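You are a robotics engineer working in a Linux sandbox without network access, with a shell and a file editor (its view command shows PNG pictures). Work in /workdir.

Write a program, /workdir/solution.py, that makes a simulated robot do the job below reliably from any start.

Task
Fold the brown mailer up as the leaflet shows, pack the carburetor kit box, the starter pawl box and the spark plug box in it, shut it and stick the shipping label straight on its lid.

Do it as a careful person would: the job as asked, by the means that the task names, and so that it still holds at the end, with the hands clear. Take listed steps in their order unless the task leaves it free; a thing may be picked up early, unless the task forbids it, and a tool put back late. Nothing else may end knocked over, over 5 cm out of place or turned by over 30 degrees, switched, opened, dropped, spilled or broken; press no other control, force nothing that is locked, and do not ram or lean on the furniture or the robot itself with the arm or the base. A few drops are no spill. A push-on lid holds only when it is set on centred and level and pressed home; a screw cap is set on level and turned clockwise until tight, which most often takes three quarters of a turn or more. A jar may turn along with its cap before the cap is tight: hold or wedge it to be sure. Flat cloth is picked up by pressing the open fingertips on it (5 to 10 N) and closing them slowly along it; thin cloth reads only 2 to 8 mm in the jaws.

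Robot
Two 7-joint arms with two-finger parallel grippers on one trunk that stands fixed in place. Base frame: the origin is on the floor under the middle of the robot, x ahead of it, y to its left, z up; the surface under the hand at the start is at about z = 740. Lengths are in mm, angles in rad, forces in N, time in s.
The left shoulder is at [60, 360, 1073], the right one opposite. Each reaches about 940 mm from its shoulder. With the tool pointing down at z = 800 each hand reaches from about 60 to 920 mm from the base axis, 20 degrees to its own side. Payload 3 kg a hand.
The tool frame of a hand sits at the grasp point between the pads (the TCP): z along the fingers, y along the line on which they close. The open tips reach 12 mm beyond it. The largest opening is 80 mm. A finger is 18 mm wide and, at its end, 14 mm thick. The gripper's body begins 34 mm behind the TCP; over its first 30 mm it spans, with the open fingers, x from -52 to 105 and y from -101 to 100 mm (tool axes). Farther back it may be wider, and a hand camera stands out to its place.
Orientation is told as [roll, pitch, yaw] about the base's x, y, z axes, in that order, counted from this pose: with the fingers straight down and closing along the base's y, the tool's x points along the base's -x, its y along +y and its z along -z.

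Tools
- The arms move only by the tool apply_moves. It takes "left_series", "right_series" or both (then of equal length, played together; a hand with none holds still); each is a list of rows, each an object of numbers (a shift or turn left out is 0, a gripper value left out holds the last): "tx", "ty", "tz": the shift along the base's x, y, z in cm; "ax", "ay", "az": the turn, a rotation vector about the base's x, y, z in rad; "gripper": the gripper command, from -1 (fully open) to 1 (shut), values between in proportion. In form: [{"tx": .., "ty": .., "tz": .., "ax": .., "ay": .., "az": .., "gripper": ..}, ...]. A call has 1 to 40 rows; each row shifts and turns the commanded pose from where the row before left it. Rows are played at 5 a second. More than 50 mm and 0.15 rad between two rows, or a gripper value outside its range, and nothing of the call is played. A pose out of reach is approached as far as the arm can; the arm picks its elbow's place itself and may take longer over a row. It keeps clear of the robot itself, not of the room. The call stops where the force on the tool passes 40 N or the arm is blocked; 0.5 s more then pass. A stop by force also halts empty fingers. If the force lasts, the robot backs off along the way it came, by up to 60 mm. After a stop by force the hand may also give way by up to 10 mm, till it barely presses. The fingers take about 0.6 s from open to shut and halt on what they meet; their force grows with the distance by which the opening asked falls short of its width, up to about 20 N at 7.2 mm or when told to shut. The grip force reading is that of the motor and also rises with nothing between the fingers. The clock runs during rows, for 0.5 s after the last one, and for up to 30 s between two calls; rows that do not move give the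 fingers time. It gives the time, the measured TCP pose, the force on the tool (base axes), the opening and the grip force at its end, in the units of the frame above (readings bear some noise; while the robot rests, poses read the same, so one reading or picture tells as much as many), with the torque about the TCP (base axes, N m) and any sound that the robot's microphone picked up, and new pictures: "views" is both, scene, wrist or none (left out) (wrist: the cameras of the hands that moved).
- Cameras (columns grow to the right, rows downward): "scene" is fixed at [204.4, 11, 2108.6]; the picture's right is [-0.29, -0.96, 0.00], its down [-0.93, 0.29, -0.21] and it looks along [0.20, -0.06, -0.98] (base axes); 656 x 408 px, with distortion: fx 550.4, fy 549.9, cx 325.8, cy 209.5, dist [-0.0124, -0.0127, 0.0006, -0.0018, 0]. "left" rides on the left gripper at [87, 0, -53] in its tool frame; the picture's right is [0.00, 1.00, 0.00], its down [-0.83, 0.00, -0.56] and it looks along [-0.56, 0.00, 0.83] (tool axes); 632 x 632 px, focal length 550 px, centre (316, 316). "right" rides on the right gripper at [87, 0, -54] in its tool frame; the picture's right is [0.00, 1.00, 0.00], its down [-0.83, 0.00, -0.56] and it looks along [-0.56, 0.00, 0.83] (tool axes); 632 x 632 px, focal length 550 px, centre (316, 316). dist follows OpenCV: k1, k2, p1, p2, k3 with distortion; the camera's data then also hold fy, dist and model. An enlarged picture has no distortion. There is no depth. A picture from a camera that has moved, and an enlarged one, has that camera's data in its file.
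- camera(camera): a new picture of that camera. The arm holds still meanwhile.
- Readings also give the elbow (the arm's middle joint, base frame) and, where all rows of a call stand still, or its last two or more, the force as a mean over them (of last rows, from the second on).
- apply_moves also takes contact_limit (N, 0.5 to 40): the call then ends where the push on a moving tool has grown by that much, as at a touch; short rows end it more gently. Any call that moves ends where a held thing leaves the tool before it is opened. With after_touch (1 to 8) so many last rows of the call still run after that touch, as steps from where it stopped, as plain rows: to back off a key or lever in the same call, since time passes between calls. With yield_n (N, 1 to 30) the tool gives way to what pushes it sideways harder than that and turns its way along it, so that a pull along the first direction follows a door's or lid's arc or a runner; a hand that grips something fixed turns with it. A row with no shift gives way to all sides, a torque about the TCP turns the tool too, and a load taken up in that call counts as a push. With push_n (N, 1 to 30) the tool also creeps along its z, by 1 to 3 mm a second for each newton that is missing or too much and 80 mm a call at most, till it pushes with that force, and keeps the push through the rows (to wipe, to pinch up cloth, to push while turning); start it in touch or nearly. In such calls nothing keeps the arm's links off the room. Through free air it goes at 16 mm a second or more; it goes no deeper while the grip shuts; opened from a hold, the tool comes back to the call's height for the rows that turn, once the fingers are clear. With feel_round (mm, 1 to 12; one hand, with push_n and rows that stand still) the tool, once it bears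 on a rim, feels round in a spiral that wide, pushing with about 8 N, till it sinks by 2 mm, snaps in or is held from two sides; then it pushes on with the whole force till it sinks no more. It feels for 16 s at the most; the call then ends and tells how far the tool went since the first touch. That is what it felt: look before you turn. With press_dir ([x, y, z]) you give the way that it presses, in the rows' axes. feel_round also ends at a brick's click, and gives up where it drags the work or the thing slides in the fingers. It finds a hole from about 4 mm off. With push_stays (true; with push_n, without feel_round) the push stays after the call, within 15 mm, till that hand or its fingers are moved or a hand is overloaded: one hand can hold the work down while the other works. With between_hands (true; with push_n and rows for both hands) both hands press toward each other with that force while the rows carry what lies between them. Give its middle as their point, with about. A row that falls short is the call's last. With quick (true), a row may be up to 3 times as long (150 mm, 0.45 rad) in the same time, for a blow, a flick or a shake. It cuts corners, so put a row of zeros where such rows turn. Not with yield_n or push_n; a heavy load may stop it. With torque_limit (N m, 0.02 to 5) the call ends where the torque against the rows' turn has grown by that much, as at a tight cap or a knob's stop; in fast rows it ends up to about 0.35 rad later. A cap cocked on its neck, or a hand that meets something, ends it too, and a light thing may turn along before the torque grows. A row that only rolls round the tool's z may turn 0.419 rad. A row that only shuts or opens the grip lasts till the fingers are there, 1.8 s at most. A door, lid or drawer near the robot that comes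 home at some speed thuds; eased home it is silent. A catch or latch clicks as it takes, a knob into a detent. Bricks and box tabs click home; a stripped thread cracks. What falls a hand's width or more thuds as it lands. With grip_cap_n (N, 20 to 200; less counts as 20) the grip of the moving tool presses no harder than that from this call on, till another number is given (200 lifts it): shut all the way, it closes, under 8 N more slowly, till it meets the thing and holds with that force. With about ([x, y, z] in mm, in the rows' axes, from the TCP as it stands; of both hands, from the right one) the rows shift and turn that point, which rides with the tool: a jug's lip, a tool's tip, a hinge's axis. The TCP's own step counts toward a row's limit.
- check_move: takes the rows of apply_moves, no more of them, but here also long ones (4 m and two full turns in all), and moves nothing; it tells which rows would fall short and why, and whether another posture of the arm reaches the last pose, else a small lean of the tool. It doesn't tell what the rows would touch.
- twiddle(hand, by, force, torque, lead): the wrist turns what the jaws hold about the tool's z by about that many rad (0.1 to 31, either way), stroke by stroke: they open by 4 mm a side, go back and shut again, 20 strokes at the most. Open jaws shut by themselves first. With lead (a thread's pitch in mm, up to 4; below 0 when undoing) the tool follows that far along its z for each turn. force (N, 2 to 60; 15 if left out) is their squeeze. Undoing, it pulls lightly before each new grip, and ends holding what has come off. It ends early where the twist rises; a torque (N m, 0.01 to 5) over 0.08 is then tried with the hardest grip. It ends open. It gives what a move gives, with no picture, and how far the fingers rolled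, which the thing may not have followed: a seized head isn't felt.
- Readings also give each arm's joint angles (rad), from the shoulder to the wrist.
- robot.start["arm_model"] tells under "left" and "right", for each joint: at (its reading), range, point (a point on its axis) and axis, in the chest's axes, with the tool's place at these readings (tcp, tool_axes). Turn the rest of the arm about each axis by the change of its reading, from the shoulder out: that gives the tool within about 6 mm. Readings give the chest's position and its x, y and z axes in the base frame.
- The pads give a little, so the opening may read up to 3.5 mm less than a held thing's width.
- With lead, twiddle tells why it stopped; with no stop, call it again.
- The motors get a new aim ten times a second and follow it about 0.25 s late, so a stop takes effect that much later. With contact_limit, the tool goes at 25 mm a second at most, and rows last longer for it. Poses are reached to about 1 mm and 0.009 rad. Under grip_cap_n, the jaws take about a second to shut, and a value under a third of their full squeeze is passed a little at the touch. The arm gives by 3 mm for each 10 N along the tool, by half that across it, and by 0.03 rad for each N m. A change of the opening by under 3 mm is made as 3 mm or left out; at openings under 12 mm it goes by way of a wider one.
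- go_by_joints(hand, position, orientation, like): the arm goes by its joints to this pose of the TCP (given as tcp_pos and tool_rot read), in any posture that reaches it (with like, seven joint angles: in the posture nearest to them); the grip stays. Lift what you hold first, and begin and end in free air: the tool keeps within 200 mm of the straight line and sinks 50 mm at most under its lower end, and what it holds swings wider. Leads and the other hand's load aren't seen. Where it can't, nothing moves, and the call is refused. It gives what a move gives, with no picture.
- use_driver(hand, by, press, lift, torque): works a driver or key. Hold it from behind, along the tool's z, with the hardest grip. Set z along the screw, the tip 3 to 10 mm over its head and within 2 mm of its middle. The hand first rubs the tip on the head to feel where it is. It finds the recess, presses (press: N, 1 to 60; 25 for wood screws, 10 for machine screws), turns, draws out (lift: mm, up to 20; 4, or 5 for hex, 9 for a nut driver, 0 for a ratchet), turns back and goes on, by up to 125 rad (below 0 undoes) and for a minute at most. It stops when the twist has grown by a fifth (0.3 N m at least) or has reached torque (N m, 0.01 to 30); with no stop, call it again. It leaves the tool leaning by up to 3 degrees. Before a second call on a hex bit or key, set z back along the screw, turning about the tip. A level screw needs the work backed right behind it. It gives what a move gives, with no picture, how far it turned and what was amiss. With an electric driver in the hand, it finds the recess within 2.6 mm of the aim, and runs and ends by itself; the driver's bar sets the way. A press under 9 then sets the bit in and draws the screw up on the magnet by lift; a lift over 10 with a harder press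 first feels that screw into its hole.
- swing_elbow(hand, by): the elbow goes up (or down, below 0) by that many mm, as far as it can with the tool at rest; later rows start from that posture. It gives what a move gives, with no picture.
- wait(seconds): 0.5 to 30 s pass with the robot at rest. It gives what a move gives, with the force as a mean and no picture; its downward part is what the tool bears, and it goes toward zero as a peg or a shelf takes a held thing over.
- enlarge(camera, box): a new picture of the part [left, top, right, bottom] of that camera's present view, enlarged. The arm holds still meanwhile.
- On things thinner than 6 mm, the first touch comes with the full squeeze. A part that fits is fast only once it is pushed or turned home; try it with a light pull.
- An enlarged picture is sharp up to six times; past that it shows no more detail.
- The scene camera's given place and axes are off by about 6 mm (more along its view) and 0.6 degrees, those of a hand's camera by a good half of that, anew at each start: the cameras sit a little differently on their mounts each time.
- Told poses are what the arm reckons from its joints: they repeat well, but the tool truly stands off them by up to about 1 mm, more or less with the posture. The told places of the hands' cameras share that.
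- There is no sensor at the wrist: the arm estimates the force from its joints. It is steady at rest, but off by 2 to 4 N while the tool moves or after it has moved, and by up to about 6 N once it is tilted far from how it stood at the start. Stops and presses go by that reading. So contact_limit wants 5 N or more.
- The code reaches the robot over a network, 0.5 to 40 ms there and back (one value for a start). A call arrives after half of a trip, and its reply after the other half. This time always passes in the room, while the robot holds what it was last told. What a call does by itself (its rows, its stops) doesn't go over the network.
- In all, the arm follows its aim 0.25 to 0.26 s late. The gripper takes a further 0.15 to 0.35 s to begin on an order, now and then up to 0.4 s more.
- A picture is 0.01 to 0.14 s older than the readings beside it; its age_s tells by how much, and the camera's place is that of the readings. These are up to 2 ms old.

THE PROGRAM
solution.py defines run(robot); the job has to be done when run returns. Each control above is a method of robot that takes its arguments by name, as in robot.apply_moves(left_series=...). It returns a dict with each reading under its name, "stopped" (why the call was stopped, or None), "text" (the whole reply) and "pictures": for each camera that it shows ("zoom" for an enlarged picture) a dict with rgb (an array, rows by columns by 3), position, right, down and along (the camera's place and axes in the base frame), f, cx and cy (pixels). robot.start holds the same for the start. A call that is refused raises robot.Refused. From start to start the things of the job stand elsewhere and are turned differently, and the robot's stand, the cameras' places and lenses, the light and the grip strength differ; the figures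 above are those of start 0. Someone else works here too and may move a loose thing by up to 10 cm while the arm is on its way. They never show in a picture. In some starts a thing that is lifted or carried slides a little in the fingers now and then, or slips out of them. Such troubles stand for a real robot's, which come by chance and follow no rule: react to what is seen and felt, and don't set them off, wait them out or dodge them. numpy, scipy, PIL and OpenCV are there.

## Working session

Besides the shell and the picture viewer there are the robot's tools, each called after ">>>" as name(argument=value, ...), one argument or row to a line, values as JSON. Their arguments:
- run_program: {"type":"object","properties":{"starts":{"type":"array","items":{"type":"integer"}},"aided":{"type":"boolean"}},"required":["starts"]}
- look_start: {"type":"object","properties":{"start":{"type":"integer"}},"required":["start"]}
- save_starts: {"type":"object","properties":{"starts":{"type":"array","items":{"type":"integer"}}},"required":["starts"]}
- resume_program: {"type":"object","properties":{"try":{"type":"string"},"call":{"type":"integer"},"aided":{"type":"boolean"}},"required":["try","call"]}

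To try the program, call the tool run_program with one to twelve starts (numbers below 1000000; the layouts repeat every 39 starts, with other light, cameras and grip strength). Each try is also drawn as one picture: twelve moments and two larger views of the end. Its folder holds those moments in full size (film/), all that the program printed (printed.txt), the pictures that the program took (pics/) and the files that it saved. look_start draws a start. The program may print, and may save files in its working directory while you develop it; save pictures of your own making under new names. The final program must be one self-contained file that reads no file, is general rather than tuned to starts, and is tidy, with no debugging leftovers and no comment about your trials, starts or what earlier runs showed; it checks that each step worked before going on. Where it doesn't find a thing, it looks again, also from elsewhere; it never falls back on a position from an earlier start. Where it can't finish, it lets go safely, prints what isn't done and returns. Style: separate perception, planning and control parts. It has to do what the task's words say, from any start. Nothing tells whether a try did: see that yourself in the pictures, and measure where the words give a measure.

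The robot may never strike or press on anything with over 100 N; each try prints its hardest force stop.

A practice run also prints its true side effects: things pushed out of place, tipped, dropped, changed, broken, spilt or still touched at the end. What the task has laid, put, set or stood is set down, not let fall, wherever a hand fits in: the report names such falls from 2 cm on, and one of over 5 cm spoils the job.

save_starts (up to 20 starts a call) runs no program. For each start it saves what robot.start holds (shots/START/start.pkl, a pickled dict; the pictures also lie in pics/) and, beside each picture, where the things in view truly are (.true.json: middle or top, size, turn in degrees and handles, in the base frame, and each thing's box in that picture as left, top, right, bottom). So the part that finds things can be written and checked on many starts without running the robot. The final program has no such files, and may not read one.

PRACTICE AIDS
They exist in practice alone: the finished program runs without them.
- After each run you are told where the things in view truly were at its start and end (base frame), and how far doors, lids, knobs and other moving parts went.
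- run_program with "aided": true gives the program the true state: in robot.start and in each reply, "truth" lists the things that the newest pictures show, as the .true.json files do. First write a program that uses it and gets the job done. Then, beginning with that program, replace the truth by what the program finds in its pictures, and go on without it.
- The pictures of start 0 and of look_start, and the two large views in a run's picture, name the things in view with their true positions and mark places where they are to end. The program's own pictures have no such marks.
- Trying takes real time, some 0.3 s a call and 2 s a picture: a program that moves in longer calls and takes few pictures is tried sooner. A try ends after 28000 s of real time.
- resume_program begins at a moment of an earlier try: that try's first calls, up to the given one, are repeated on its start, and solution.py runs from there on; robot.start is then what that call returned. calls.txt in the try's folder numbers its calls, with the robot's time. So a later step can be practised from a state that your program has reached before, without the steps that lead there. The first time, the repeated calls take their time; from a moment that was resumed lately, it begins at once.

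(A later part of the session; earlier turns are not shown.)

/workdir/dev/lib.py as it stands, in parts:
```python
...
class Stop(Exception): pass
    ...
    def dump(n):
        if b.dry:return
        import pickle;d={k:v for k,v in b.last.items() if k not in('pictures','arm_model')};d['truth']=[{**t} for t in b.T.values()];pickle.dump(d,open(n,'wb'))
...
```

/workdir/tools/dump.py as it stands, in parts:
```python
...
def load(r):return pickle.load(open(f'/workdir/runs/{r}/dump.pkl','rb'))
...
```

View /workdir/v/show.png

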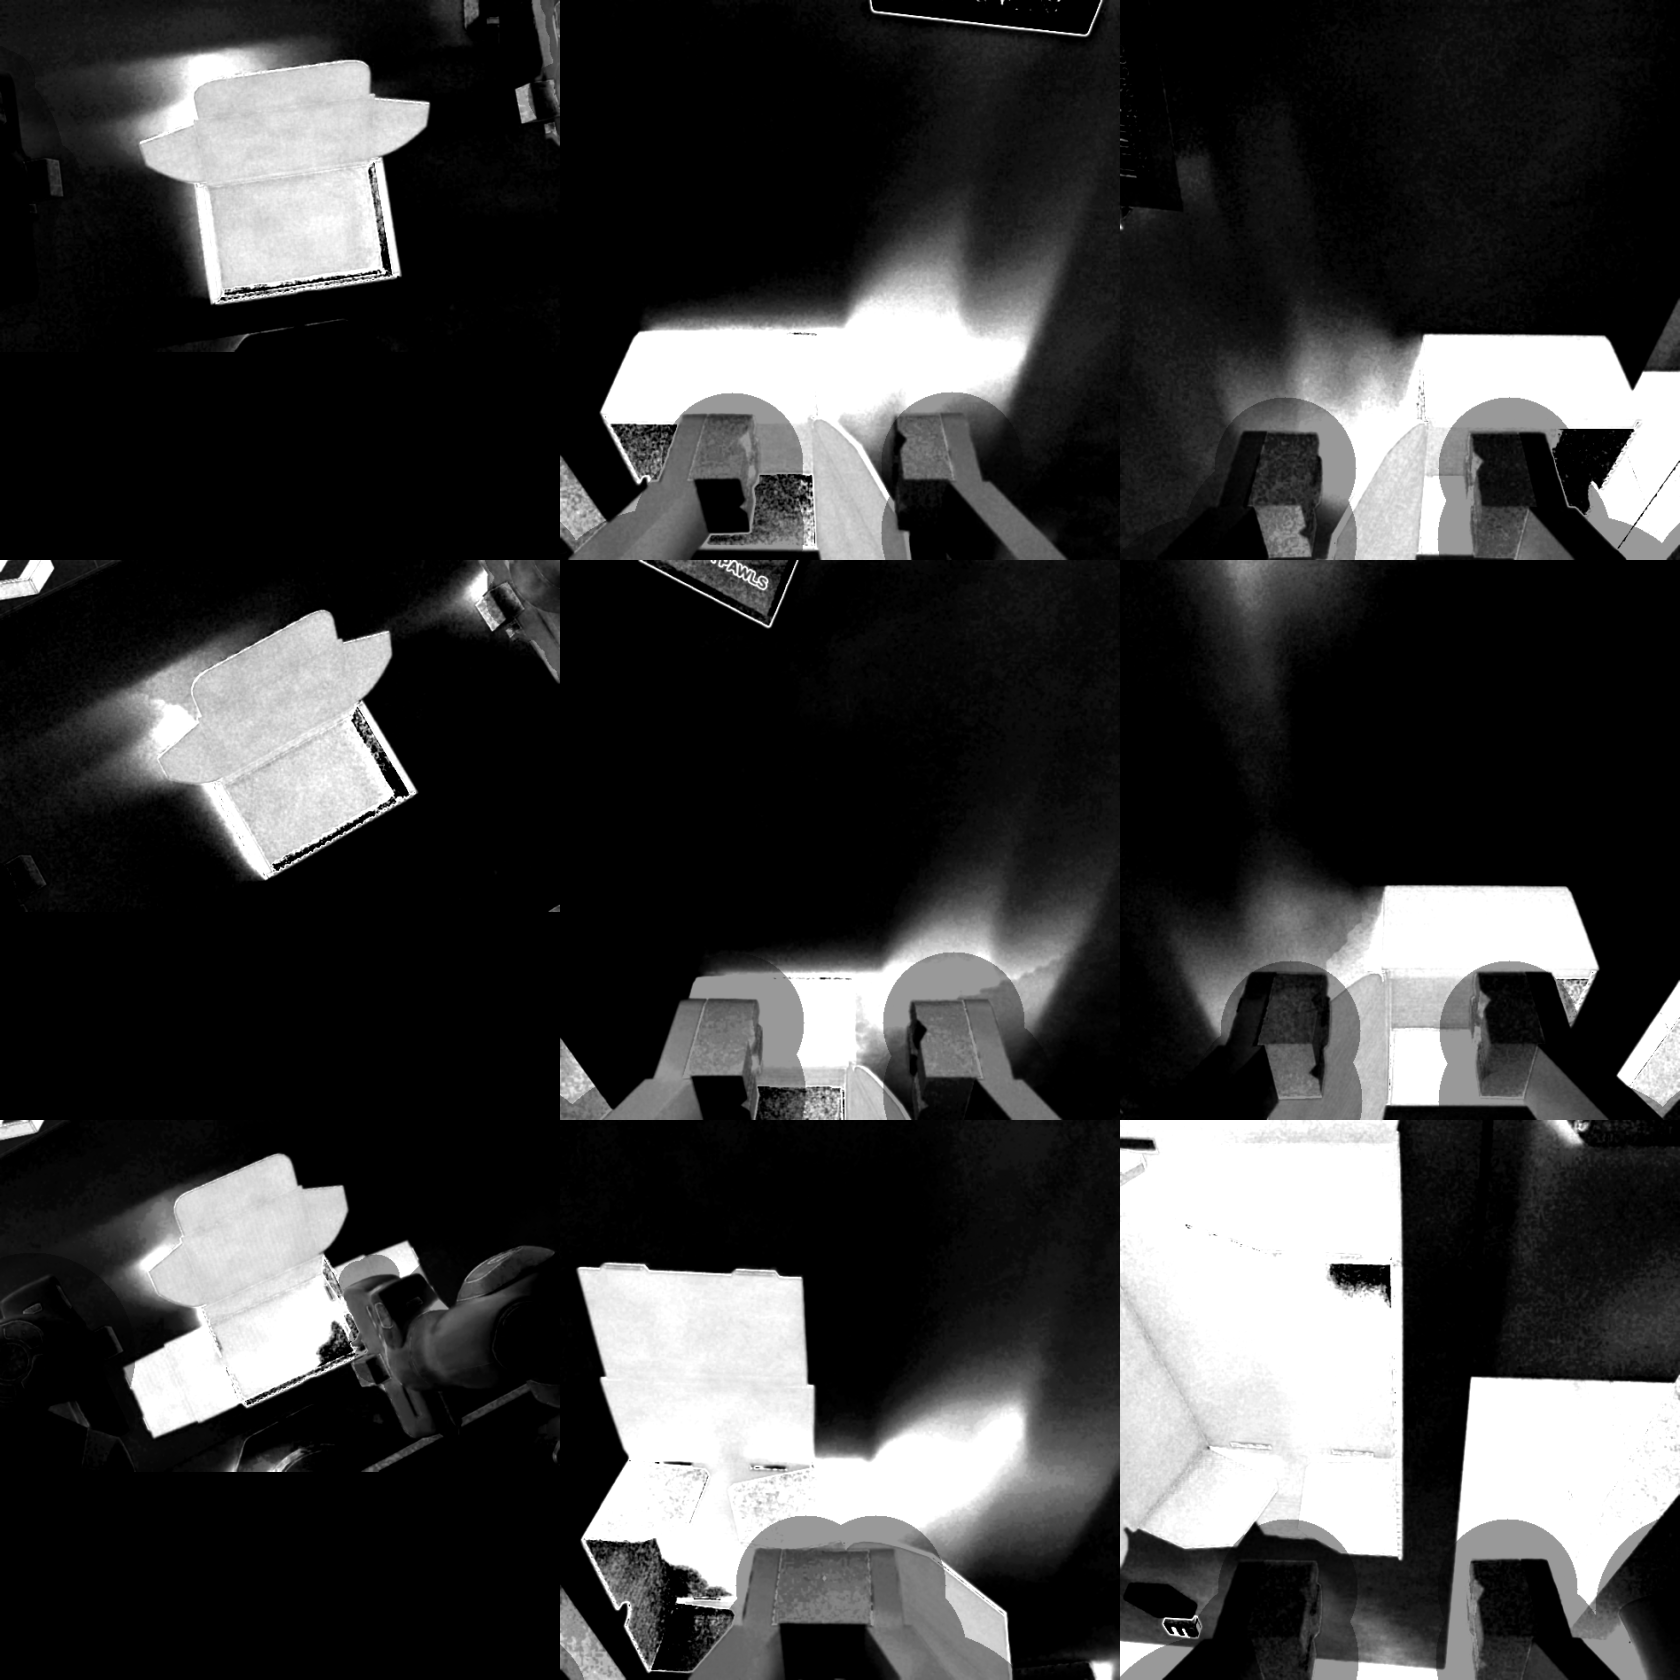

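```bash
cd /workdir; python3 - <<'E'
import pickle,glob,numpy as np
np.set_printoptions(precision=2,suppress=True,linewidth=250)
D=pickle.load(open('runs/070_start27/dump.pkl','rb'))
for t in D['trace']:
    if 275<=t['n']<=293 and 'clock' in t: print(t['n'],t['call'],t['at'][:1],t['clock'],np.array(t['right_joint angles']),np.array(t['right_tcp_pos']),np.array(t['right_elbow']))
print('slow joint moves')
for r in sorted(glob.glob('runs/070_start*')):
    D=pickle.load(open(r+'/dump.pkl','rb'));p=None
    for t in D['trace']:
        if 'clock' not in t: continue
        if p and t['call']=='go_by_joints':
            h=t['hands'][0];dq=np.array(t[h+'_joint angles'])-p[h+'_joint angles'];d=np.linalg.norm(np.array(t[h+'_tcp_pos'])-p[h+'_tcp_pos'])
            if t['n']>3 and (abs(dq).max()>1.2 and d<120 or abs(dq).max()>2.5 or t[h+'_joint angles'][1]<0):print(r[5:],t['n'],t['at'][:2],h,round(t['clock']-p['clock'],1),round(d),np.array(p[h+'_joint angles']),dq)
        p=t
E
```

```text
275 apply_moves ['pinch:1539'] 461.2 [-1.49  0.78  1.66  2.55 -0.91  0.9  -0.71] [ 480.9 -252.3  926.9] [ 158.9 -568.9 1304. ]
276 go_by_joints ['pinch:1539'] 462.8 [-1.21  0.76  1.56  2.76 -1.26  0.57 -0.12] [ 366.2 -114.8  885.4] [ 213.8 -535.  1302.1]
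277 go_by_joints ['pinch:1539'] 463.9 [-0.99  0.67  1.46  2.76 -1.41  0.43  0.15] [329.2 -69.9 871.8] [ 239. -485. 1315.]
281 apply_moves ['pinch:1541'] 466.0 [-0.66  0.81  1.05  2.61 -1.84  0.42  0.43] [336.1 -69.2 787.7] [ 308.  -460.9 1261. ]
282 apply_moves ['pinch:1542'] 469.0 [-0.66  0.81  1.05  2.61 -1.83  0.42  0.43] [336.2 -69.2 787.7] [ 308.  -460.9 1261. ]
283 apply_moves ['shift:1559'] 470.5 [-0.78  0.76  1.03  2.67 -1.86  0.36  0.36] [ 337.  -109.6  787.5] [ 288.  -484.  1272.1]
284 apply_moves ['unpinch:1548'] 474.2 [ 0.68  0.13 -0.2   2.5  -2.43 -0.38  1.4 ] [ 329.3 -108.8  881.5] [ 164.  -297.  1376.1]
285 go_by_joints ['stand_by:1521'] 477.9 [ 1.64 -1.37 -1.49  2.65 -1.36  1.27 -0.43] [ 437.1 -234.2  912.1] [ 163.2 -662.  1140.9]
286 go_by_joints ['stand_by:1521'] 478.8 [ 1.62 -1.28 -1.48  2.57 -1.27  1.26 -0.55] [ 466.9 -269.   921.5] [ 155.9 -657.  1170.9]
287 go_by_joints ['stand_by:1521'] 486.0 [-1.57  0.89  1.66  2.57 -1.    0.96 -0.72] [ 477.  -279.2  924.8] [ 142. -600. 1279.]
288 go_by_joints ['stand_by:1521'] 486.9 [-1.59  0.77  1.66  2.55 -0.91  0.9  -0.81] [ 487.4 -291.5  927.5] [ 138.  -577.  1304.1]
292 apply_moves ['go_round:1526'] 488.2 [-1.59  0.78  1.66  2.55 -0.91  0.9  -0.81] [ 487.  -291.4  927.5] [ 137.1 -577.1 1304.1]
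293 go_by_joints ['go_round:1526'] 489.6 [-1.59  0.78  1.66  2.55 -0.91  0.9  -0.81] [ 487.  -291.2  927.5] [ 138.  -576.9 1303.9]
slow joint moves
070_start14 12 ['view_from:1501', 'survey:1653'] left 4.5 180 [-0.59  0.68  1.59  2.13 -0.77  1.16  1.37] [ 0.35  0.11 -0.41 -0.55  0.01  0.13 -2.72]
070_start14 23 ['view_from:1501', 'survey:1653'] right 5.1 210 [-1.15  0.75  1.89  2.42 -0.78  1.15  1.23] [ 0.54  0.01 -0.58 -0.64  0.01  0.09 -3.14]
070_start14 128 ['press:1530', 'hold_base:1794'] right 2.6 55 [-0.51  0.64  1.37  2.58 -1.34  0.47  0.39] [ 0.11 -0.32 -0.06 -0.02  0.31  0.11  1.4 ]
070_start14 145 ['stand_by:1521', 'fold_back_wall:1836'] right 3.1 150 [ 0.69  0.03  0.25  2.63 -0.55  0.39  1.44] [-0.84 -0.21  0.57  0.13  0.8  -0.01 -1.73]
070_start14 146 ['stand_by:1521', 'fold_back_wall:1836'] right 2.4 135 [-0.15 -0.18  0.83  2.76  0.25  0.38 -0.3 ] [-0.67 -0.09  0.32 -0.12  0.32  0.26 -1.27]
070_start14 149 ['stand_by:1521', 'fold_back_wall:1836'] left 2.8 71 [-0.84  0.59  1.13  2.01 -0.45  1.26 -2.6 ] [-0.53  0.13  0.46  0.44 -0.36 -0.31  1.53]
070_start14 228 ['stand_by:1521', 'fold_ear:1859'] left 2.8 93 [ 0.02  0.18  0.41  2.62 -0.45  0.2   0.5 ] [-1.3   0.01  1.11  0.04  0.1   0.19 -0.92]
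070_start14 256 ['roll_side:1904'] left 2.4 79 [-1.61  0.78  1.66  2.55 -0.91  0.91 -0.83] [-0.04 -0.01 -0.27  0.11  0.1  -0.31  1.27]
070_start14 288 ['stand_by:1521', 'roll_side:1921'] left 2.9 92 [-1.47  0.37  1.73  2.64 -0.61  0.65  0.75] [-0.14  0.41 -0.07 -0.09 -0.29  0.26 -1.58]
070_start14 289 ['stand_by:1521', 'roll_side:1921'] right 3.4 113 [-0.83  0.68  1.4   2.37 -1.1   0.87  1.36] [-0.54  0.09  0.26  0.19  0.17  0.01 -1.94]
070_start14 294 ['roll_side:1904'] right 2.6 76 [-1.38  0.77  1.66  2.55 -0.93  0.88 -0.58] [-0.04 -0.02 -0.29  0.14 -0.01 -0.41  1.4 ]
070_start14 316 ['stand_by:1521', 'roll_side:1921'] right 3.0 89 [-0.99  0.46  1.5   2.51 -0.73  0.73  1.09] [-0.38  0.31  0.16  0.04 -0.2   0.15 -1.67]
070_start14 443 ['stand_by:1521', 'fold_wing:1957'] right 2.4 82 [-1.82  0.64  2.04  2.67 -0.6   0.88  0.47] [ 0.23  0.13 -0.38 -0.12 -0.31  0.03 -1.28]
070_start19 11 ['view_from:1501', 'survey:1653'] left 5.1 178 [-0.69  0.69  1.52  2.06 -0.76  1.17  1.17] [ 0.44  0.2  -0.39 -0.66 -0.04  0.18 -3.11]
070_start19 22 ['view_from:1501', 'survey:1653'] right 5.3 186 [-0.69  0.69  1.52  2.06 -0.76  1.17  1.18] [ 0.48  0.18 -0.46 -0.7   0.01  0.17 -3.25]
070_start19 32 ['find_box_again:1711', 'pick_box:1732'] left 4.5 125 [-1.8   0.77  1.8   2.44 -0.85  1.1  -1.02] [ 0.5  -0.21 -0.44 -0.01  0.02 -0.33  2.79]
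070_start19 42 ['view_from:1501', 'search:1509'] left 4.7 209 [-1.31  0.6   1.37  2.42 -0.89  0.81  1.79] [-0.69  0.19  0.62 -0.05  0.13  0.46 -2.95]
070_start19 54 ['go_round:1526', 'set_on_table:1581'] left 4.7 94 [-1.2   0.81  1.37  2.39 -1.1   0.93 -1.07] [ 0.14 -0.26 -0.37  0.02  0.21 -0.32  2.85]
070_start19 126 ['press:1530', 'hold_base:1794'] right 3.0 54 [-0.39  0.67  1.16  2.34 -1.11  0.46  0.04] [-0.03  0.09  0.1  -0.08 -0.2   0.45  1.67]
070_start2 11 ['view_from:1501', 'survey:1653'] left 4.6 190 [-0.88  0.69  1.69  2.22 -0.77  1.16  1.22] [ 0.46  0.15 -0.45 -0.63 -0.04  0.16 -2.79]
070_start2 22 ['view_from:1501', 'survey:1653'] right 4.5 182 [-0.67  0.68  1.57  2.12 -0.76  1.16  1.26] [ 0.4   0.18 -0.39 -0.62 -0.04  0.18 -2.69]
070_start2 111 ['press:1530', 'hold_base:1794'] right 2.9 55 [-0.52  0.68  1.31  2.5  -1.29  0.48  0.26] [ 0.03 -0.1   0.02 -0.05  0.05  0.3   1.54]
070_start2 130 ['stand_by:1521', 'fold_back_wall:1836'] left 3.4 108 [-0.64  0.7   0.98  1.77 -0.47  1.35 -2.64] [-0.64  0.03  0.54  0.6  -0.3  -0.36  1.43]
070_start2 165 ['stand_by:1521', 'fold_ear:1859'] right 2.7 93 [ 0.07  0.2   0.45  2.58 -0.55  0.23  0.69] [-1.23  0.02  1.03  0.06  0.11  0.17 -0.94]
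070_start2 235 ['roll_side:1904'] left 2.5 79 [-1.46  0.77  1.66  2.55 -0.92  0.89 -0.67] [-0.06 -0.01 -0.26  0.15  0.03 -0.36  1.32]
070_start2 276 ['go_round:1526', 'withdraw:1606'] left 2.5 28 [-1.66  0.8   1.7   2.69 -0.74  0.69  0.66] [ 0.2  -0.03 -0.04 -0.14 -0.18  0.2  -1.33]
070_start2 282 ['roll_side:1904'] left 2.6 71 [-1.46  0.77  1.66  2.55 -0.92  0.89 -0.66] [ 0.03 -0.01 -0.29  0.13  0.01 -0.38  1.4 ]
070_start2 324 ['go_round:1526', 'withdraw:1606'] left 2.6 18 [-1.55  0.8   1.67  2.67 -0.77  0.67  0.75] [ 0.17 -0.03 -0.01 -0.12 -0.15  0.21 -1.35]
070_start20 11 ['view_from:1501', 'survey:1653'] left 5.5 188 [-1.37  0.79  1.99  2.51 -0.78  1.16  1.14] [ 0.53 -0.05 -0.55 -0.57 -0.01  0.05 -3.4 ]
070_start20 21 ['view_from:1501', 'survey:1653'] right 5.6 188 [-0.59  0.68  1.59  2.13 -0.76  1.16  1.37] [ 0.35  0.15 -0.39 -0.58 -0.04  0.15 -3.45]
070_start20 39 ['find_box_again:1711', 'pick_box:1732'] left 3.1 13 [-0.75  0.85  0.98  1.8  -0.84  0.98  0.59] [-0.06  0.04  0.09 -0.   -0.06  0.06 -1.69]
070_start20 42 ['find_box_again:1711', 'pick_box:1732'] left 3.1 76 [-0.81  0.88  1.06  1.8  -0.91  1.04 -1.1 ] [ 0.27  0.07 -0.12 -0.27  0.07  0.06  1.7 ]
070_start20 50 ['find_box_again:1711', 'pick_box:1732'] left 2.9 8 [-0.76  0.81  0.95  1.81 -0.81  0.96  0.55] [-0.07  0.07  0.11 -0.01 -0.1   0.07 -1.63]
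070_start20 57 ['go_round:1526', 'set_on_table:1581'] left 4.5 255 [-0.8   0.9   1.02  1.8  -0.92  1.   -1.07] [-0.33  0.05 -0.09 -0.02 -0.03 -0.07  2.75]
070_start20 65 ['go_round:1526', 'find_box_again:1711'] left 4.2 162 [-1.8   0.77  1.8   2.44 -0.86  1.11 -1.01] [ 0.72  0.   -0.59 -0.31 -0.08 -0.17  2.52]
070_start20 148 ['press:1530', 'hold_base:1794'] right 2.7 55 [ 0.2   0.82  0.99  1.94 -1.1   0.62  0.28] [ 0.09 -0.06 -0.07 -0.07  0.04  0.33  1.53]
070_start20 167 ['stand_by:1521', 'fold_back_wall:1836'] left 2.6 113 [-0.91  0.7   0.97  1.75 -0.58  1.39 -2.93] [-0.77  0.02  0.56  0.61 -0.21 -0.35  1.32]
070_start20 271 ['roll_side:1904'] left 2.4 74 [-1.78  0.78  1.54  2.39 -0.86  0.97 -1.22] [ 0.13  0.03 -0.3  -0.06  0.22 -0.17  1.25]
070_start20 303 ['stand_by:1521', 'roll_side:1921'] left 2.8 85 [-1.49  0.32  1.4   2.49 -0.52  0.66  0.31] [-0.26  0.43  0.12 -0.12 -0.32  0.28 -1.53]
070_start20 304 ['stand_by:1521', 'roll_side:1921'] right 3.1 114 [-0.15  0.81  1.03  1.81 -0.98  0.99  1.33] [-0.53 -0.    0.31  0.31  0.08 -0.05 -1.75]
070_start20 309 ['roll_side:1904'] right 2.7 73 [-0.68  0.81  1.34  2.12 -0.9   0.95 -0.42] [-0.06  0.02 -0.2   0.15  0.01 -0.43  1.45]
070_start20 331 ['stand_by:1521', 'roll_side:1921'] right 2.9 85 [-0.2   0.69  1.    1.94 -0.73  0.93  1.17] [-0.47  0.11  0.32  0.18 -0.16  0.   -1.59]
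070_start20 353 ['go_round:1526', 'find_box_again:1711'] left 5.3 135 [-1.77  0.85  1.44  2.21 -0.9   1.06 -1.16] [ 0.58  0.   -0.41 -0.42  0.05 -0.04  2.8 ]
070_start20 436 ['stand_by:1521', 'fold_wing:1957'] left 2.5 85 [-2.03  0.68  2.08  2.71 -0.62  0.89  0.34] [ 0.31  0.09 -0.42 -0.17 -0.27  0.04 -1.29]
070_start23 11 ['view_from:1501', 'survey:1653'] left 5.5 229 [-1.39  0.79  2.    2.52 -0.79  1.16  1.13] [ 0.67 -0.04 -0.67 -0.72  0.01  0.08 -3.46]
070_start23 21 ['view_from:1501', 'survey:1653'] right 4.8 190 [-0.59  0.68  1.59  2.13 -0.76  1.16  1.37] [ 0.35  0.17 -0.38 -0.59 -0.05  0.16 -2.92]
070_start23 40 ['find_box_again:1711', 'pick_box:1732'] left 3.1 8 [-0.75  0.81  0.94  1.81 -0.8   0.95  0.54] [-0.1   0.12  0.17 -0.02 -0.16  0.11 -1.77]
070_start23 47 ['go_round:1526', 'set_on_table:1581'] left 4.4 251 [-0.82  0.94  1.06  1.78 -0.96  1.03 -1.22] [-0.31  0.03 -0.11 -0.01 -0.   -0.09  2.75]
070_start23 118 ['press:1530', 'hold_base:1794'] right 2.8 55 [-0.45  0.68  1.28  2.47 -1.29  0.49  0.3 ] [ 0.05 -0.11  0.   -0.05  0.08  0.29  1.52]
070_start23 134 ['go_round:1526', 'withdraw:1606'] right 2.4 31 [-1.68  0.77  1.79  2.71 -1.15  0.82  0.52] [ 0.19  0.   -0.13 -0.16  0.24  0.08 -1.23]
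070_start23 156 ['press:1530', 'hold_base:1794'] right 2.8 55 [-0.43  0.66  1.27  2.47 -1.29  0.48  0.33] [ 0.12 -0.23 -0.08 -0.03  0.21  0.19  1.46]
070_start23 175 ['stand_by:1521', 'fold_back_wall:1836'] left 3.5 104 [-0.64  0.69  0.97  1.78 -0.47  1.35 -2.68] [-0.67  0.03  0.55  0.6  -0.3  -0.36  1.44]
070_start23 239 ['stand_by:1521', 'fold_ear:1859'] left 2.6 92 [ 0.59  0.12  0.04  2.69 -0.31  0.15  0.55] [-1.1  -0.16  0.97  0.02  0.51  0.19 -1.17]
070_start23 240 ['stand_by:1521', 'fold_ear:1859'] left 1.8 60 [-0.51 -0.04  1.    2.71  0.2   0.34 -0.62] [-0.43 -0.24  0.33 -0.07  0.44  0.25 -0.83]
070_start23 241 ['stand_by:1521', 'fold_ear:1859'] left 0.9 15 [-0.94 -0.27  1.33  2.64  0.64  0.59 -1.45] [ 0.05  0.04 -0.1  -0.01 -0.1   0.02 -0.05]
070_start23 270 ['roll_side:1904'] left 2.5 102 [-1.5   0.77  1.66  2.55 -0.91  0.89 -0.72] [-0.2  -0.01 -0.19  0.26 -0.   -0.35  1.3 ]
070_start23 310 ['go_round:1526', 'withdraw:1606'] right 2.5 32 [-1.64  0.81  1.78  2.67 -1.1   0.93  0.64] [ 0.15 -0.04 -0.12 -0.12  0.19 -0.03 -1.34]
070_start23 311 ['go_round:1526', 'withdraw:1606'] left 2.6 66 [-1.81  0.85  1.77  2.79 -0.76  0.73  0.61] [ 0.31 -0.08 -0.11 -0.24 -0.15  0.16 -1.32]
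070_start23 333 ['roll_side:1904'] left 2.5 91 [-1.49  0.77  1.66  2.55 -0.91  0.89 -0.71] [-0.14 -0.01 -0.22  0.21  0.01 -0.36  1.33]
070_start23 373 ['go_round:1526', 'withdraw:1606'] left 2.7 51 [-1.77  0.85  1.74  2.75 -0.77  0.72  0.65] [ 0.28 -0.08 -0.08 -0.21 -0.15  0.18 -1.35]
070_start24 11 ['view_from:1501', 'survey:1653'] left 4.7 190 [-0.78  0.69  1.67  2.21 -0.77  1.16  1.3 ] [ 0.42  0.12 -0.45 -0.6  -0.02  0.13 -2.81]
070_start24 22 ['view_from:1501', 'survey:1653'] right 4.5 182 [-0.87  0.7   1.72  2.26 -0.77  1.15  1.28] [ 0.43  0.08 -0.47 -0.57  0.    0.11 -2.7 ]
070_start24 48 ['find_box_again:1711', 'pick_box:1732'] left 3.3 118 [-1.8   0.77  1.8   2.44 -0.86  1.11 -1.01] [ 0.03 -0.02 -0.16  0.24 -0.21 -0.23  1.89]
070_start24 115 ['press:1530', 'hold_base:1794'] right 2.9 54 [-0.1   0.72  1.08  2.2  -1.15  0.53  0.21] [-0.03  0.07  0.1  -0.08 -0.11  0.45  1.6 ]
070_start24 134 ['stand_by:1521', 'fold_back_wall:1836'] left 2.7 118 [-0.72  0.71  0.92  1.7  -0.51  1.39 -2.81] [-0.76  0.    0.6   0.66 -0.26 -0.38  1.39]
070_start24 239 ['roll_side:1904'] left 2.5 74 [-1.77  0.79  1.66  2.54 -0.9   0.93 -0.99] [ 0.08 -0.02 -0.32 -0.01  0.18 -0.25  1.25]
070_start24 271 ['stand_by:1521', 'roll_side:1921'] left 2.8 84 [-1.55  0.31  1.65  2.6  -0.53  0.64  0.53] [-0.21  0.46  0.01 -0.06 -0.35  0.29 -1.53]
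070_start24 272 ['stand_by:1521', 'roll_side:1921'] right 3.3 116 [-0.53  0.77  1.24  2.13 -1.09  0.94  1.37] [-0.53 -0.02  0.27  0.26  0.18 -0.05 -1.86]
070_start24 277 ['roll_side:1904'] right 2.7 74 [-1.05  0.75  1.51  2.39 -0.9   0.89 -0.49] [-0.03  0.03 -0.25  0.13 -0.04 -0.4   1.43]
070_start24 310 ['go_round:1526', 'withdraw:1606'] right 2.5 59 [-1.4   0.8   1.61  2.55 -0.77  0.68  0.84] [ 0.35 -0.05 -0.09 -0.17 -0.14  0.2  -1.32]
070_start24 316 ['roll_side:1904'] right 2.7 74 [-1.05  0.75  1.51  2.39 -0.91  0.89 -0.48] [-0.03  0.03 -0.25  0.12 -0.02 -0.39  1.4 ]
070_start25 12 ['view_from:1501', 'survey:1653'] left 4.8 169 [-0.45  0.69  1.4   1.93 -0.74  1.19  1.22] [ 0.39  0.2  -0.37 -0.65 -0.01  0.18 -2.91]
070_start25 23 ['view_from:1501', 'survey:1653'] right 5.5 203 [-1.17  0.72  1.76  2.29 -0.78  1.15  1.04] [ 0.64  0.09 -0.59 -0.73  0.02  0.14 -3.43]
070_start25 123 ['press:1530', 'hold_base:1794'] right 3.0 54 [-0.4   0.67  1.16  2.35 -1.13  0.46  0.04] [-0.03  0.09  0.11 -0.09 -0.19  0.46  1.66]
070_start27 11 ['view_from:1501', 'survey:1653'] left 4.9 198 [-1.    0.71  1.76  2.29 -0.78  1.15  1.2 ] [ 0.51  0.14 -0.48 -0.66 -0.06  0.17 -2.89]
070_start27 22 ['view_from:1501', 'survey:1653'] right 4.5 181 [-0.57  0.68  1.52  2.06 -0.75  1.17  1.29] [ 0.37  0.18 -0.37 -0.61 -0.04  0.17 -2.7 ]
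070_start27 96 ['press:1530', 'hold_base:1794'] right 2.9 55 [-0.47  0.68  1.29  2.48 -1.28  0.48  0.26] [ 0.03 -0.07  0.02 -0.06  0.03  0.32  1.55]
070_start27 115 ['stand_by:1521', 'fold_back_wall:1836'] left 3.5 103 [-0.68  0.68  0.99  1.8  -0.47  1.33 -2.65] [-0.63  0.03  0.54  0.58 -0.3  -0.35  1.42]
070_start27 178 ['stand_by:1521', 'fold_ear:1859'] left 2.6 91 [ 0.62  0.13  0.02  2.68 -0.32  0.16  0.6 ] [-1.12 -0.16  0.99  0.03  0.48  0.17 -1.16]
070_start27 179 ['stand_by:1521', 'fold_ear:1859'] left 1.9 61 [-0.5  -0.03  1.    2.71  0.16  0.33 -0.56] [-0.45 -0.25  0.35 -0.07  0.5   0.26 -0.87]
070_start27 180 ['stand_by:1521', 'fold_ear:1859'] left 0.9 15 [-0.95 -0.28  1.35  2.63  0.66  0.59 -1.44] [ 0.05  0.04 -0.1  -0.01 -0.09  0.01 -0.07]
070_start27 209 ['roll_side:1904'] left 2.5 106 [-1.5   0.77  1.66  2.55 -0.91  0.89 -0.71] [-0.22 -0.01 -0.18  0.28 -0.03 -0.37  1.36]
070_start27 241 ['stand_by:1521', 'roll_side:1921'] left 3.1 118 [-1.43  0.47  1.83  2.71 -0.74  0.69  1.02] [-0.06  0.3  -0.17 -0.17 -0.17  0.2  -1.73]
070_start27 247 ['roll_side:1904'] right 2.7 108 [-1.5   0.77  1.66  2.55 -0.92  0.9  -0.71] [-0.24 -0.01 -0.18  0.29 -0.04 -0.38  1.38]
070_start27 285 ['stand_by:1521', 'bring_to:1567'] right 3.7 168 [ 0.68  0.13 -0.2   2.5  -2.43 -0.38  1.4 ] [ 0.96 -1.5  -1.29  0.15  1.06  1.65 -1.84]
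070_start27 286 ['stand_by:1521', 'bring_to:1567'] right 0.9 47 [ 1.64 -1.37 -1.49  2.65 -1.36  1.27 -0.43] [-0.02  0.09  0.02 -0.08  0.09 -0.01 -0.12]
070_start27 287 ['stand_by:1521', 'bring_to:1567'] right 7.2 15 [ 1.62 -1.28 -1.48  2.57 -1.27  1.26 -0.55] [-3.19  2.17  3.14  0.    0.27 -0.3  -0.17]
070_start27 294 ['go_round:1526', 'find_box_again:1711'] left 3.3 47 [-1.86  0.95  1.64  2.52 -1.04  1.07 -0.81] [ 0.21 -0.22 -0.2  -0.06  0.02 -0.18  1.82]
070_start27 378 ['stand_by:1521', 'fold_wing:1957'] left 2.6 108 [-1.73  0.69  2.12  2.74 -0.63  0.87  0.7 ] [ 0.29  0.08 -0.46 -0.19 -0.29  0.02 -1.35]
070_start27 403 ['stand_by:1521', 'fold_wing:1957'] right 2.6 115 [-1.86  0.77  2.12  2.78 -0.67  0.93  0.62] [ 0.31  0.   -0.46 -0.23 -0.24 -0.03 -1.38]
070_start32 12 ['view_from:1501', 'survey:1653'] left 4.6 183 [-0.59  0.68  1.58  2.13 -0.76  1.16  1.37] [ 0.36  0.12 -0.42 -0.56  0.01  0.13 -2.72]
070_start32 23 ['view_from:1501', 'survey:1653'] right 5.4 228 [-1.32  0.78  1.96  2.49 -0.79  1.16  1.15] [ 0.65 -0.02 -0.66 -0.72  0.01  0.08 -3.35]
070_start34 11 ['view_from:1501', 'survey:1653'] left 5.0 176 [-0.7   0.68  1.54  2.08 -0.76  1.17  1.18] [ 0.45  0.16 -0.44 -0.64  0.01  0.15 -3.01]
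070_start34 22 ['view_from:1501', 'survey:1653'] right 5.1 183 [-0.7   0.69  1.54  2.08 -0.76  1.17  1.18] [ 0.45  0.19 -0.42 -0.68 -0.02  0.18 -3.12]
070_start34 119 ['press:1530', 'hold_base:1794'] right 3.0 53 [-0.39  0.67  1.15  2.34 -1.1   0.45  0.02] [-0.04  0.1   0.11 -0.08 -0.22  0.46  1.69]
070_start35 11 ['view_from:1501', 'survey:1653'] left 5.1 179 [-0.67  0.69  1.51  2.05 -0.76  1.17  1.18] [ 0.45  0.18 -0.42 -0.67 -0.01  0.18 -3.12]
070_start35 22 ['view_from:1501', 'survey:1653'] right 5.1 178 [-0.71  0.69  1.53  2.07 -0.76  1.17  1.17] [ 0.44  0.19 -0.39 -0.66 -0.05  0.18 -3.1 ]
070_start7 11 ['view_from:1501', 'survey:1653'] left 5.3 191 [-0.91  0.69  1.64  2.18 -0.77  1.16  1.13] [ 0.53  0.14 -0.51 -0.69  0.01  0.15 -3.23]
070_start7 22 ['view_from:1501', 'survey:1653'] right 4.7 170 [-0.5   0.69  1.42  1.96 -0.75  1.18  1.23] [ 0.4   0.19 -0.38 -0.65  0.01  0.17 -2.92]
070_start7 128 ['press:1530', 'hold_base:1794'] right 3.0 55 [-0.32  0.68  1.13  2.3  -1.1   0.46  0.05] [-0.04  0.1   0.11 -0.08 -0.19  0.46  1.66]
```

```bash
cd /workdir; python3 - <<'E'
import pickle,glob,numpy as np,collections
np.set_printoptions(precision=2,suppress=True,linewidth=250)
from scipy.spatial.transform import Rotation
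W=collections.defaultdict(list)
for r in sorted(glob.glob('runs/070_start*')):
    D=pickle.load(open(r+'/dump.pkl','rb'))
    for t in D['trace']:
        if 'clock' not in t or t['n']<4: continue
        for h in t['hands']:
            q=t[h+'_joint angles'];R=Rotation.from_euler('xyz',t[h+'_tool_rot']).as_matrix()@np.diag([-1,1,-1]);f=np.array(t[h+'_tcp_pos'])-207*R[:,2]-[60,360 if h=='left' else -360,1073]
            if q[5]<0.36 or q[1]<0.1 or q[3]>2.85:W[(' '.join(a.split(':')[0] for a in t['at'][:2]),h[0])].append((q[5],q[1],q[3],round(np.linalg.norm(f)),r[9:]))
for k,v in W.items():print(k,len(v),sorted(v)[:3])
D=pickle.load(open('runs/070_start27/states.pkl','rb'));print(D[0]['start']['arm_model']['right']['range'])
E
```

```text
('go_round find_box_again', 'l') 2 [(0.752, 0.637, 2.876, 328, 'start2'), (0.834, 0.735, 2.878, 323, 'start14')]
('pick_box park_box', 'l') 8 [(0.169, 0.368, 2.761, 340, 'start14'), (0.169, 0.368, 2.761, 340, 'start14'), (0.182, 0.244, 2.847, 333, 'start14')]
('raise_lid', 'l') 2 [(0.309, 1.124, 2.009, 597, 'start14'), (0.311, 1.121, 1.906, 620, 'start14')]
('raise_lid', 'r') 16 [(0.227, 0.777, 2.592, 380, 'start14'), (0.269, 0.827, 2.491, 419, 'start23'), (0.274, 0.843, 2.491, 420, 'start23')]
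('press hold_base', 'r') 2 [(0.209, 0.456, 2.447, 439, 'start14'), (0.218, 0.456, 2.447, 440, 'start14')]
('fold_back_wall', 'r') 1 [(0.394, 0.03, 2.628, 423, 'start14')]
('stand_by fold_back_wall', 'r') 2 [(0.38, -0.178, 2.761, 388, 'start14'), (0.642, -0.269, 2.637, 419, 'start14')]
('pinch bring_to', 'r') 7 [(-0.37, 0.353, 2.941, 314, 'start14'), (-0.368, 0.353, 2.941, 314, 'start14'), (-0.305, 0.337, 2.878, 334, 'start23')]
('shift bring_to', 'r') 4 [(-0.213, 0.377, 2.763, 373, 'start23'), (-0.127, 0.442, 2.604, 427, 'start14'), (0.255, 0.696, 2.594, 363, 'start14')]
('unpinch bring_to', 'r') 5 [(-0.382, 0.127, 2.505, 316, 'start27'), (0.103, 0.251, 2.833, 357, 'start23'), (0.131, 0.117, 2.669, 411, 'start14')]
('press fold_ear', 'l') 12 [(0.284, 0.81, 2.595, 383, 'start23'), (0.284, 0.817, 2.594, 380, 'start27'), (0.286, 0.81, 2.595, 383, 'start23')]
('fold_ear', 'r') 17 [(0.129, 0.412, 2.47, 453, 'start2'), (0.14, 0.89, 2.539, 402, 'start23'), (0.155, 0.89, 2.531, 416, 'start27')]
('pinch fold_ear', 'l') 6 [(0.246, 0.698, 2.618, 390, 'start20'), (0.248, 0.698, 2.618, 390, 'start20'), (0.281, 0.744, 2.606, 374, 'start24')]
('fold_ear', 'l') 33 [(-0.002, 0.358, 2.604, 426, 'start23'), (0.007, 0.361, 2.595, 429, 'start27'), (0.068, 0.41, 2.505, 448, 'start24')]
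('press fold_ear', 'r') 11 [(0.283, 0.813, 2.599, 377, 'start27'), (0.283, 0.813, 2.599, 377, 'start27'), (0.284, 0.78, 2.653, 359, 'start23')]
('raise_side roll_side', 'r') 14 [(0.166, 0.897, 2.227, 470, 'start24'), (0.194, 0.894, 2.58, 348, 'start2'), (0.227, 0.909, 2.548, 358, 'start2')]
('roll_side', 'l') 12 [(0.148, 0.675, 2.594, 403, 'start27'), (0.159, 0.679, 2.606, 403, 'start23'), (0.216, 0.675, 2.548, 423, 'start23')]
('pinch roll_side', 'l') 8 [(0.265, 0.717, 2.595, 398, 'start20'), (0.269, 0.719, 2.595, 399, 'start20'), (0.269, 0.728, 2.602, 377, 'start24')]
('raise_side roll_side', 'l') 21 [(0.145, 0.846, 2.63, 370, 'start24'), (0.145, 0.846, 2.634, 368, 'start24'), (0.152, 0.864, 2.58, 357, 'start14')]
('roll_side', 'r') 2 [(0.136, 0.672, 2.592, 398, 'start27'), (0.274, 0.817, 2.389, 465, 'start14')]
('hold_rim fold_flap', 'r') 7 [(0.166, 0.654, 2.688, 367, 'start27'), (0.166, 0.654, 2.688, 367, 'start27'), (0.204, 0.648, 2.707, 365, 'start27')]
('hold_rim shut_lid', 'r') 2 [(0.326, 0.716, 2.567, 431, 'start14'), (0.328, 0.716, 2.566, 431, 'start14')]
('let_go back_off', 'r') 4 [(0.143, 0.677, 2.69, 366, 'start27'), (0.321, 0.71, 2.567, 430, 'start14'), (0.351, 0.775, 2.379, 446, 'start32')]
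('back_off', 'l') 11 [(0.124, 0.841, 2.632, 370, 'start24'), (0.155, 0.675, 2.606, 403, 'start23'), (0.175, 0.707, 2.543, 421, 'start23')]
('let_go back_off', 'l') 9 [(0.154, 0.702, 2.665, 361, 'start27'), (0.265, 0.7, 2.676, 392, 'start20'), (0.271, 0.73, 2.611, 375, 'start24')]
('pinch roll_side', 'r') 2 [(0.356, 0.789, 2.59, 368, 'start2'), (0.356, 0.789, 2.59, 368, 'start2')]
('fold_wing', 'l') 1 [(0.312, 0.206, 2.51, 413, 'start20')]
('hold_rim fold_flap', 'l') 3 [(0.253, 0.674, 2.683, 389, 'start20'), (0.253, 0.675, 2.683, 389, 'start20'), (0.29, 0.667, 2.695, 387, 'start20')]
('hold_rim shut_lid', 'l') 7 [(0.173, 0.677, 2.662, 361, 'start27'), (0.175, 0.677, 2.662, 361, 'start27'), (0.199, 0.665, 2.686, 359, 'start27')]
('stand_by fold_ear', 'l') 6 [(0.333, -0.03, 2.705, 407, 'start27'), (0.34, -0.037, 2.707, 405, 'start23'), (0.59, -0.272, 2.637, 417, 'start23')]
('back_off', 'r') 5 [(0.255, 0.808, 2.475, 429, 'start32'), (0.26, 0.817, 2.473, 429, 'start32'), (0.351, 0.777, 2.377, 446, 'start32')]
('set_down set_on_table', 'l') 1 [(0.319, 0.511, 2.452, 466, 'start25')]
('stand_by bring_to', 'r') 2 [(1.262, -1.281, 2.569, 413, 'start27'), (1.271, -1.374, 2.653, 385, 'start27')]
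('fold_flap', 'l') 1 [(0.717, 0.037, 2.356, 491, 'start27')]
('shut_lid', 'l') 1 [(0.719, 0.037, 2.356, 491, 'start27')]
[[-2.86234, 2.86234], [-1.72788, 1.72788], [-2.86234, 2.86234], [0.10472, 3.03687], [-2.86234, 2.86234], [-0.57596, 3.12414], [-3.64774, 2.07694]]
```

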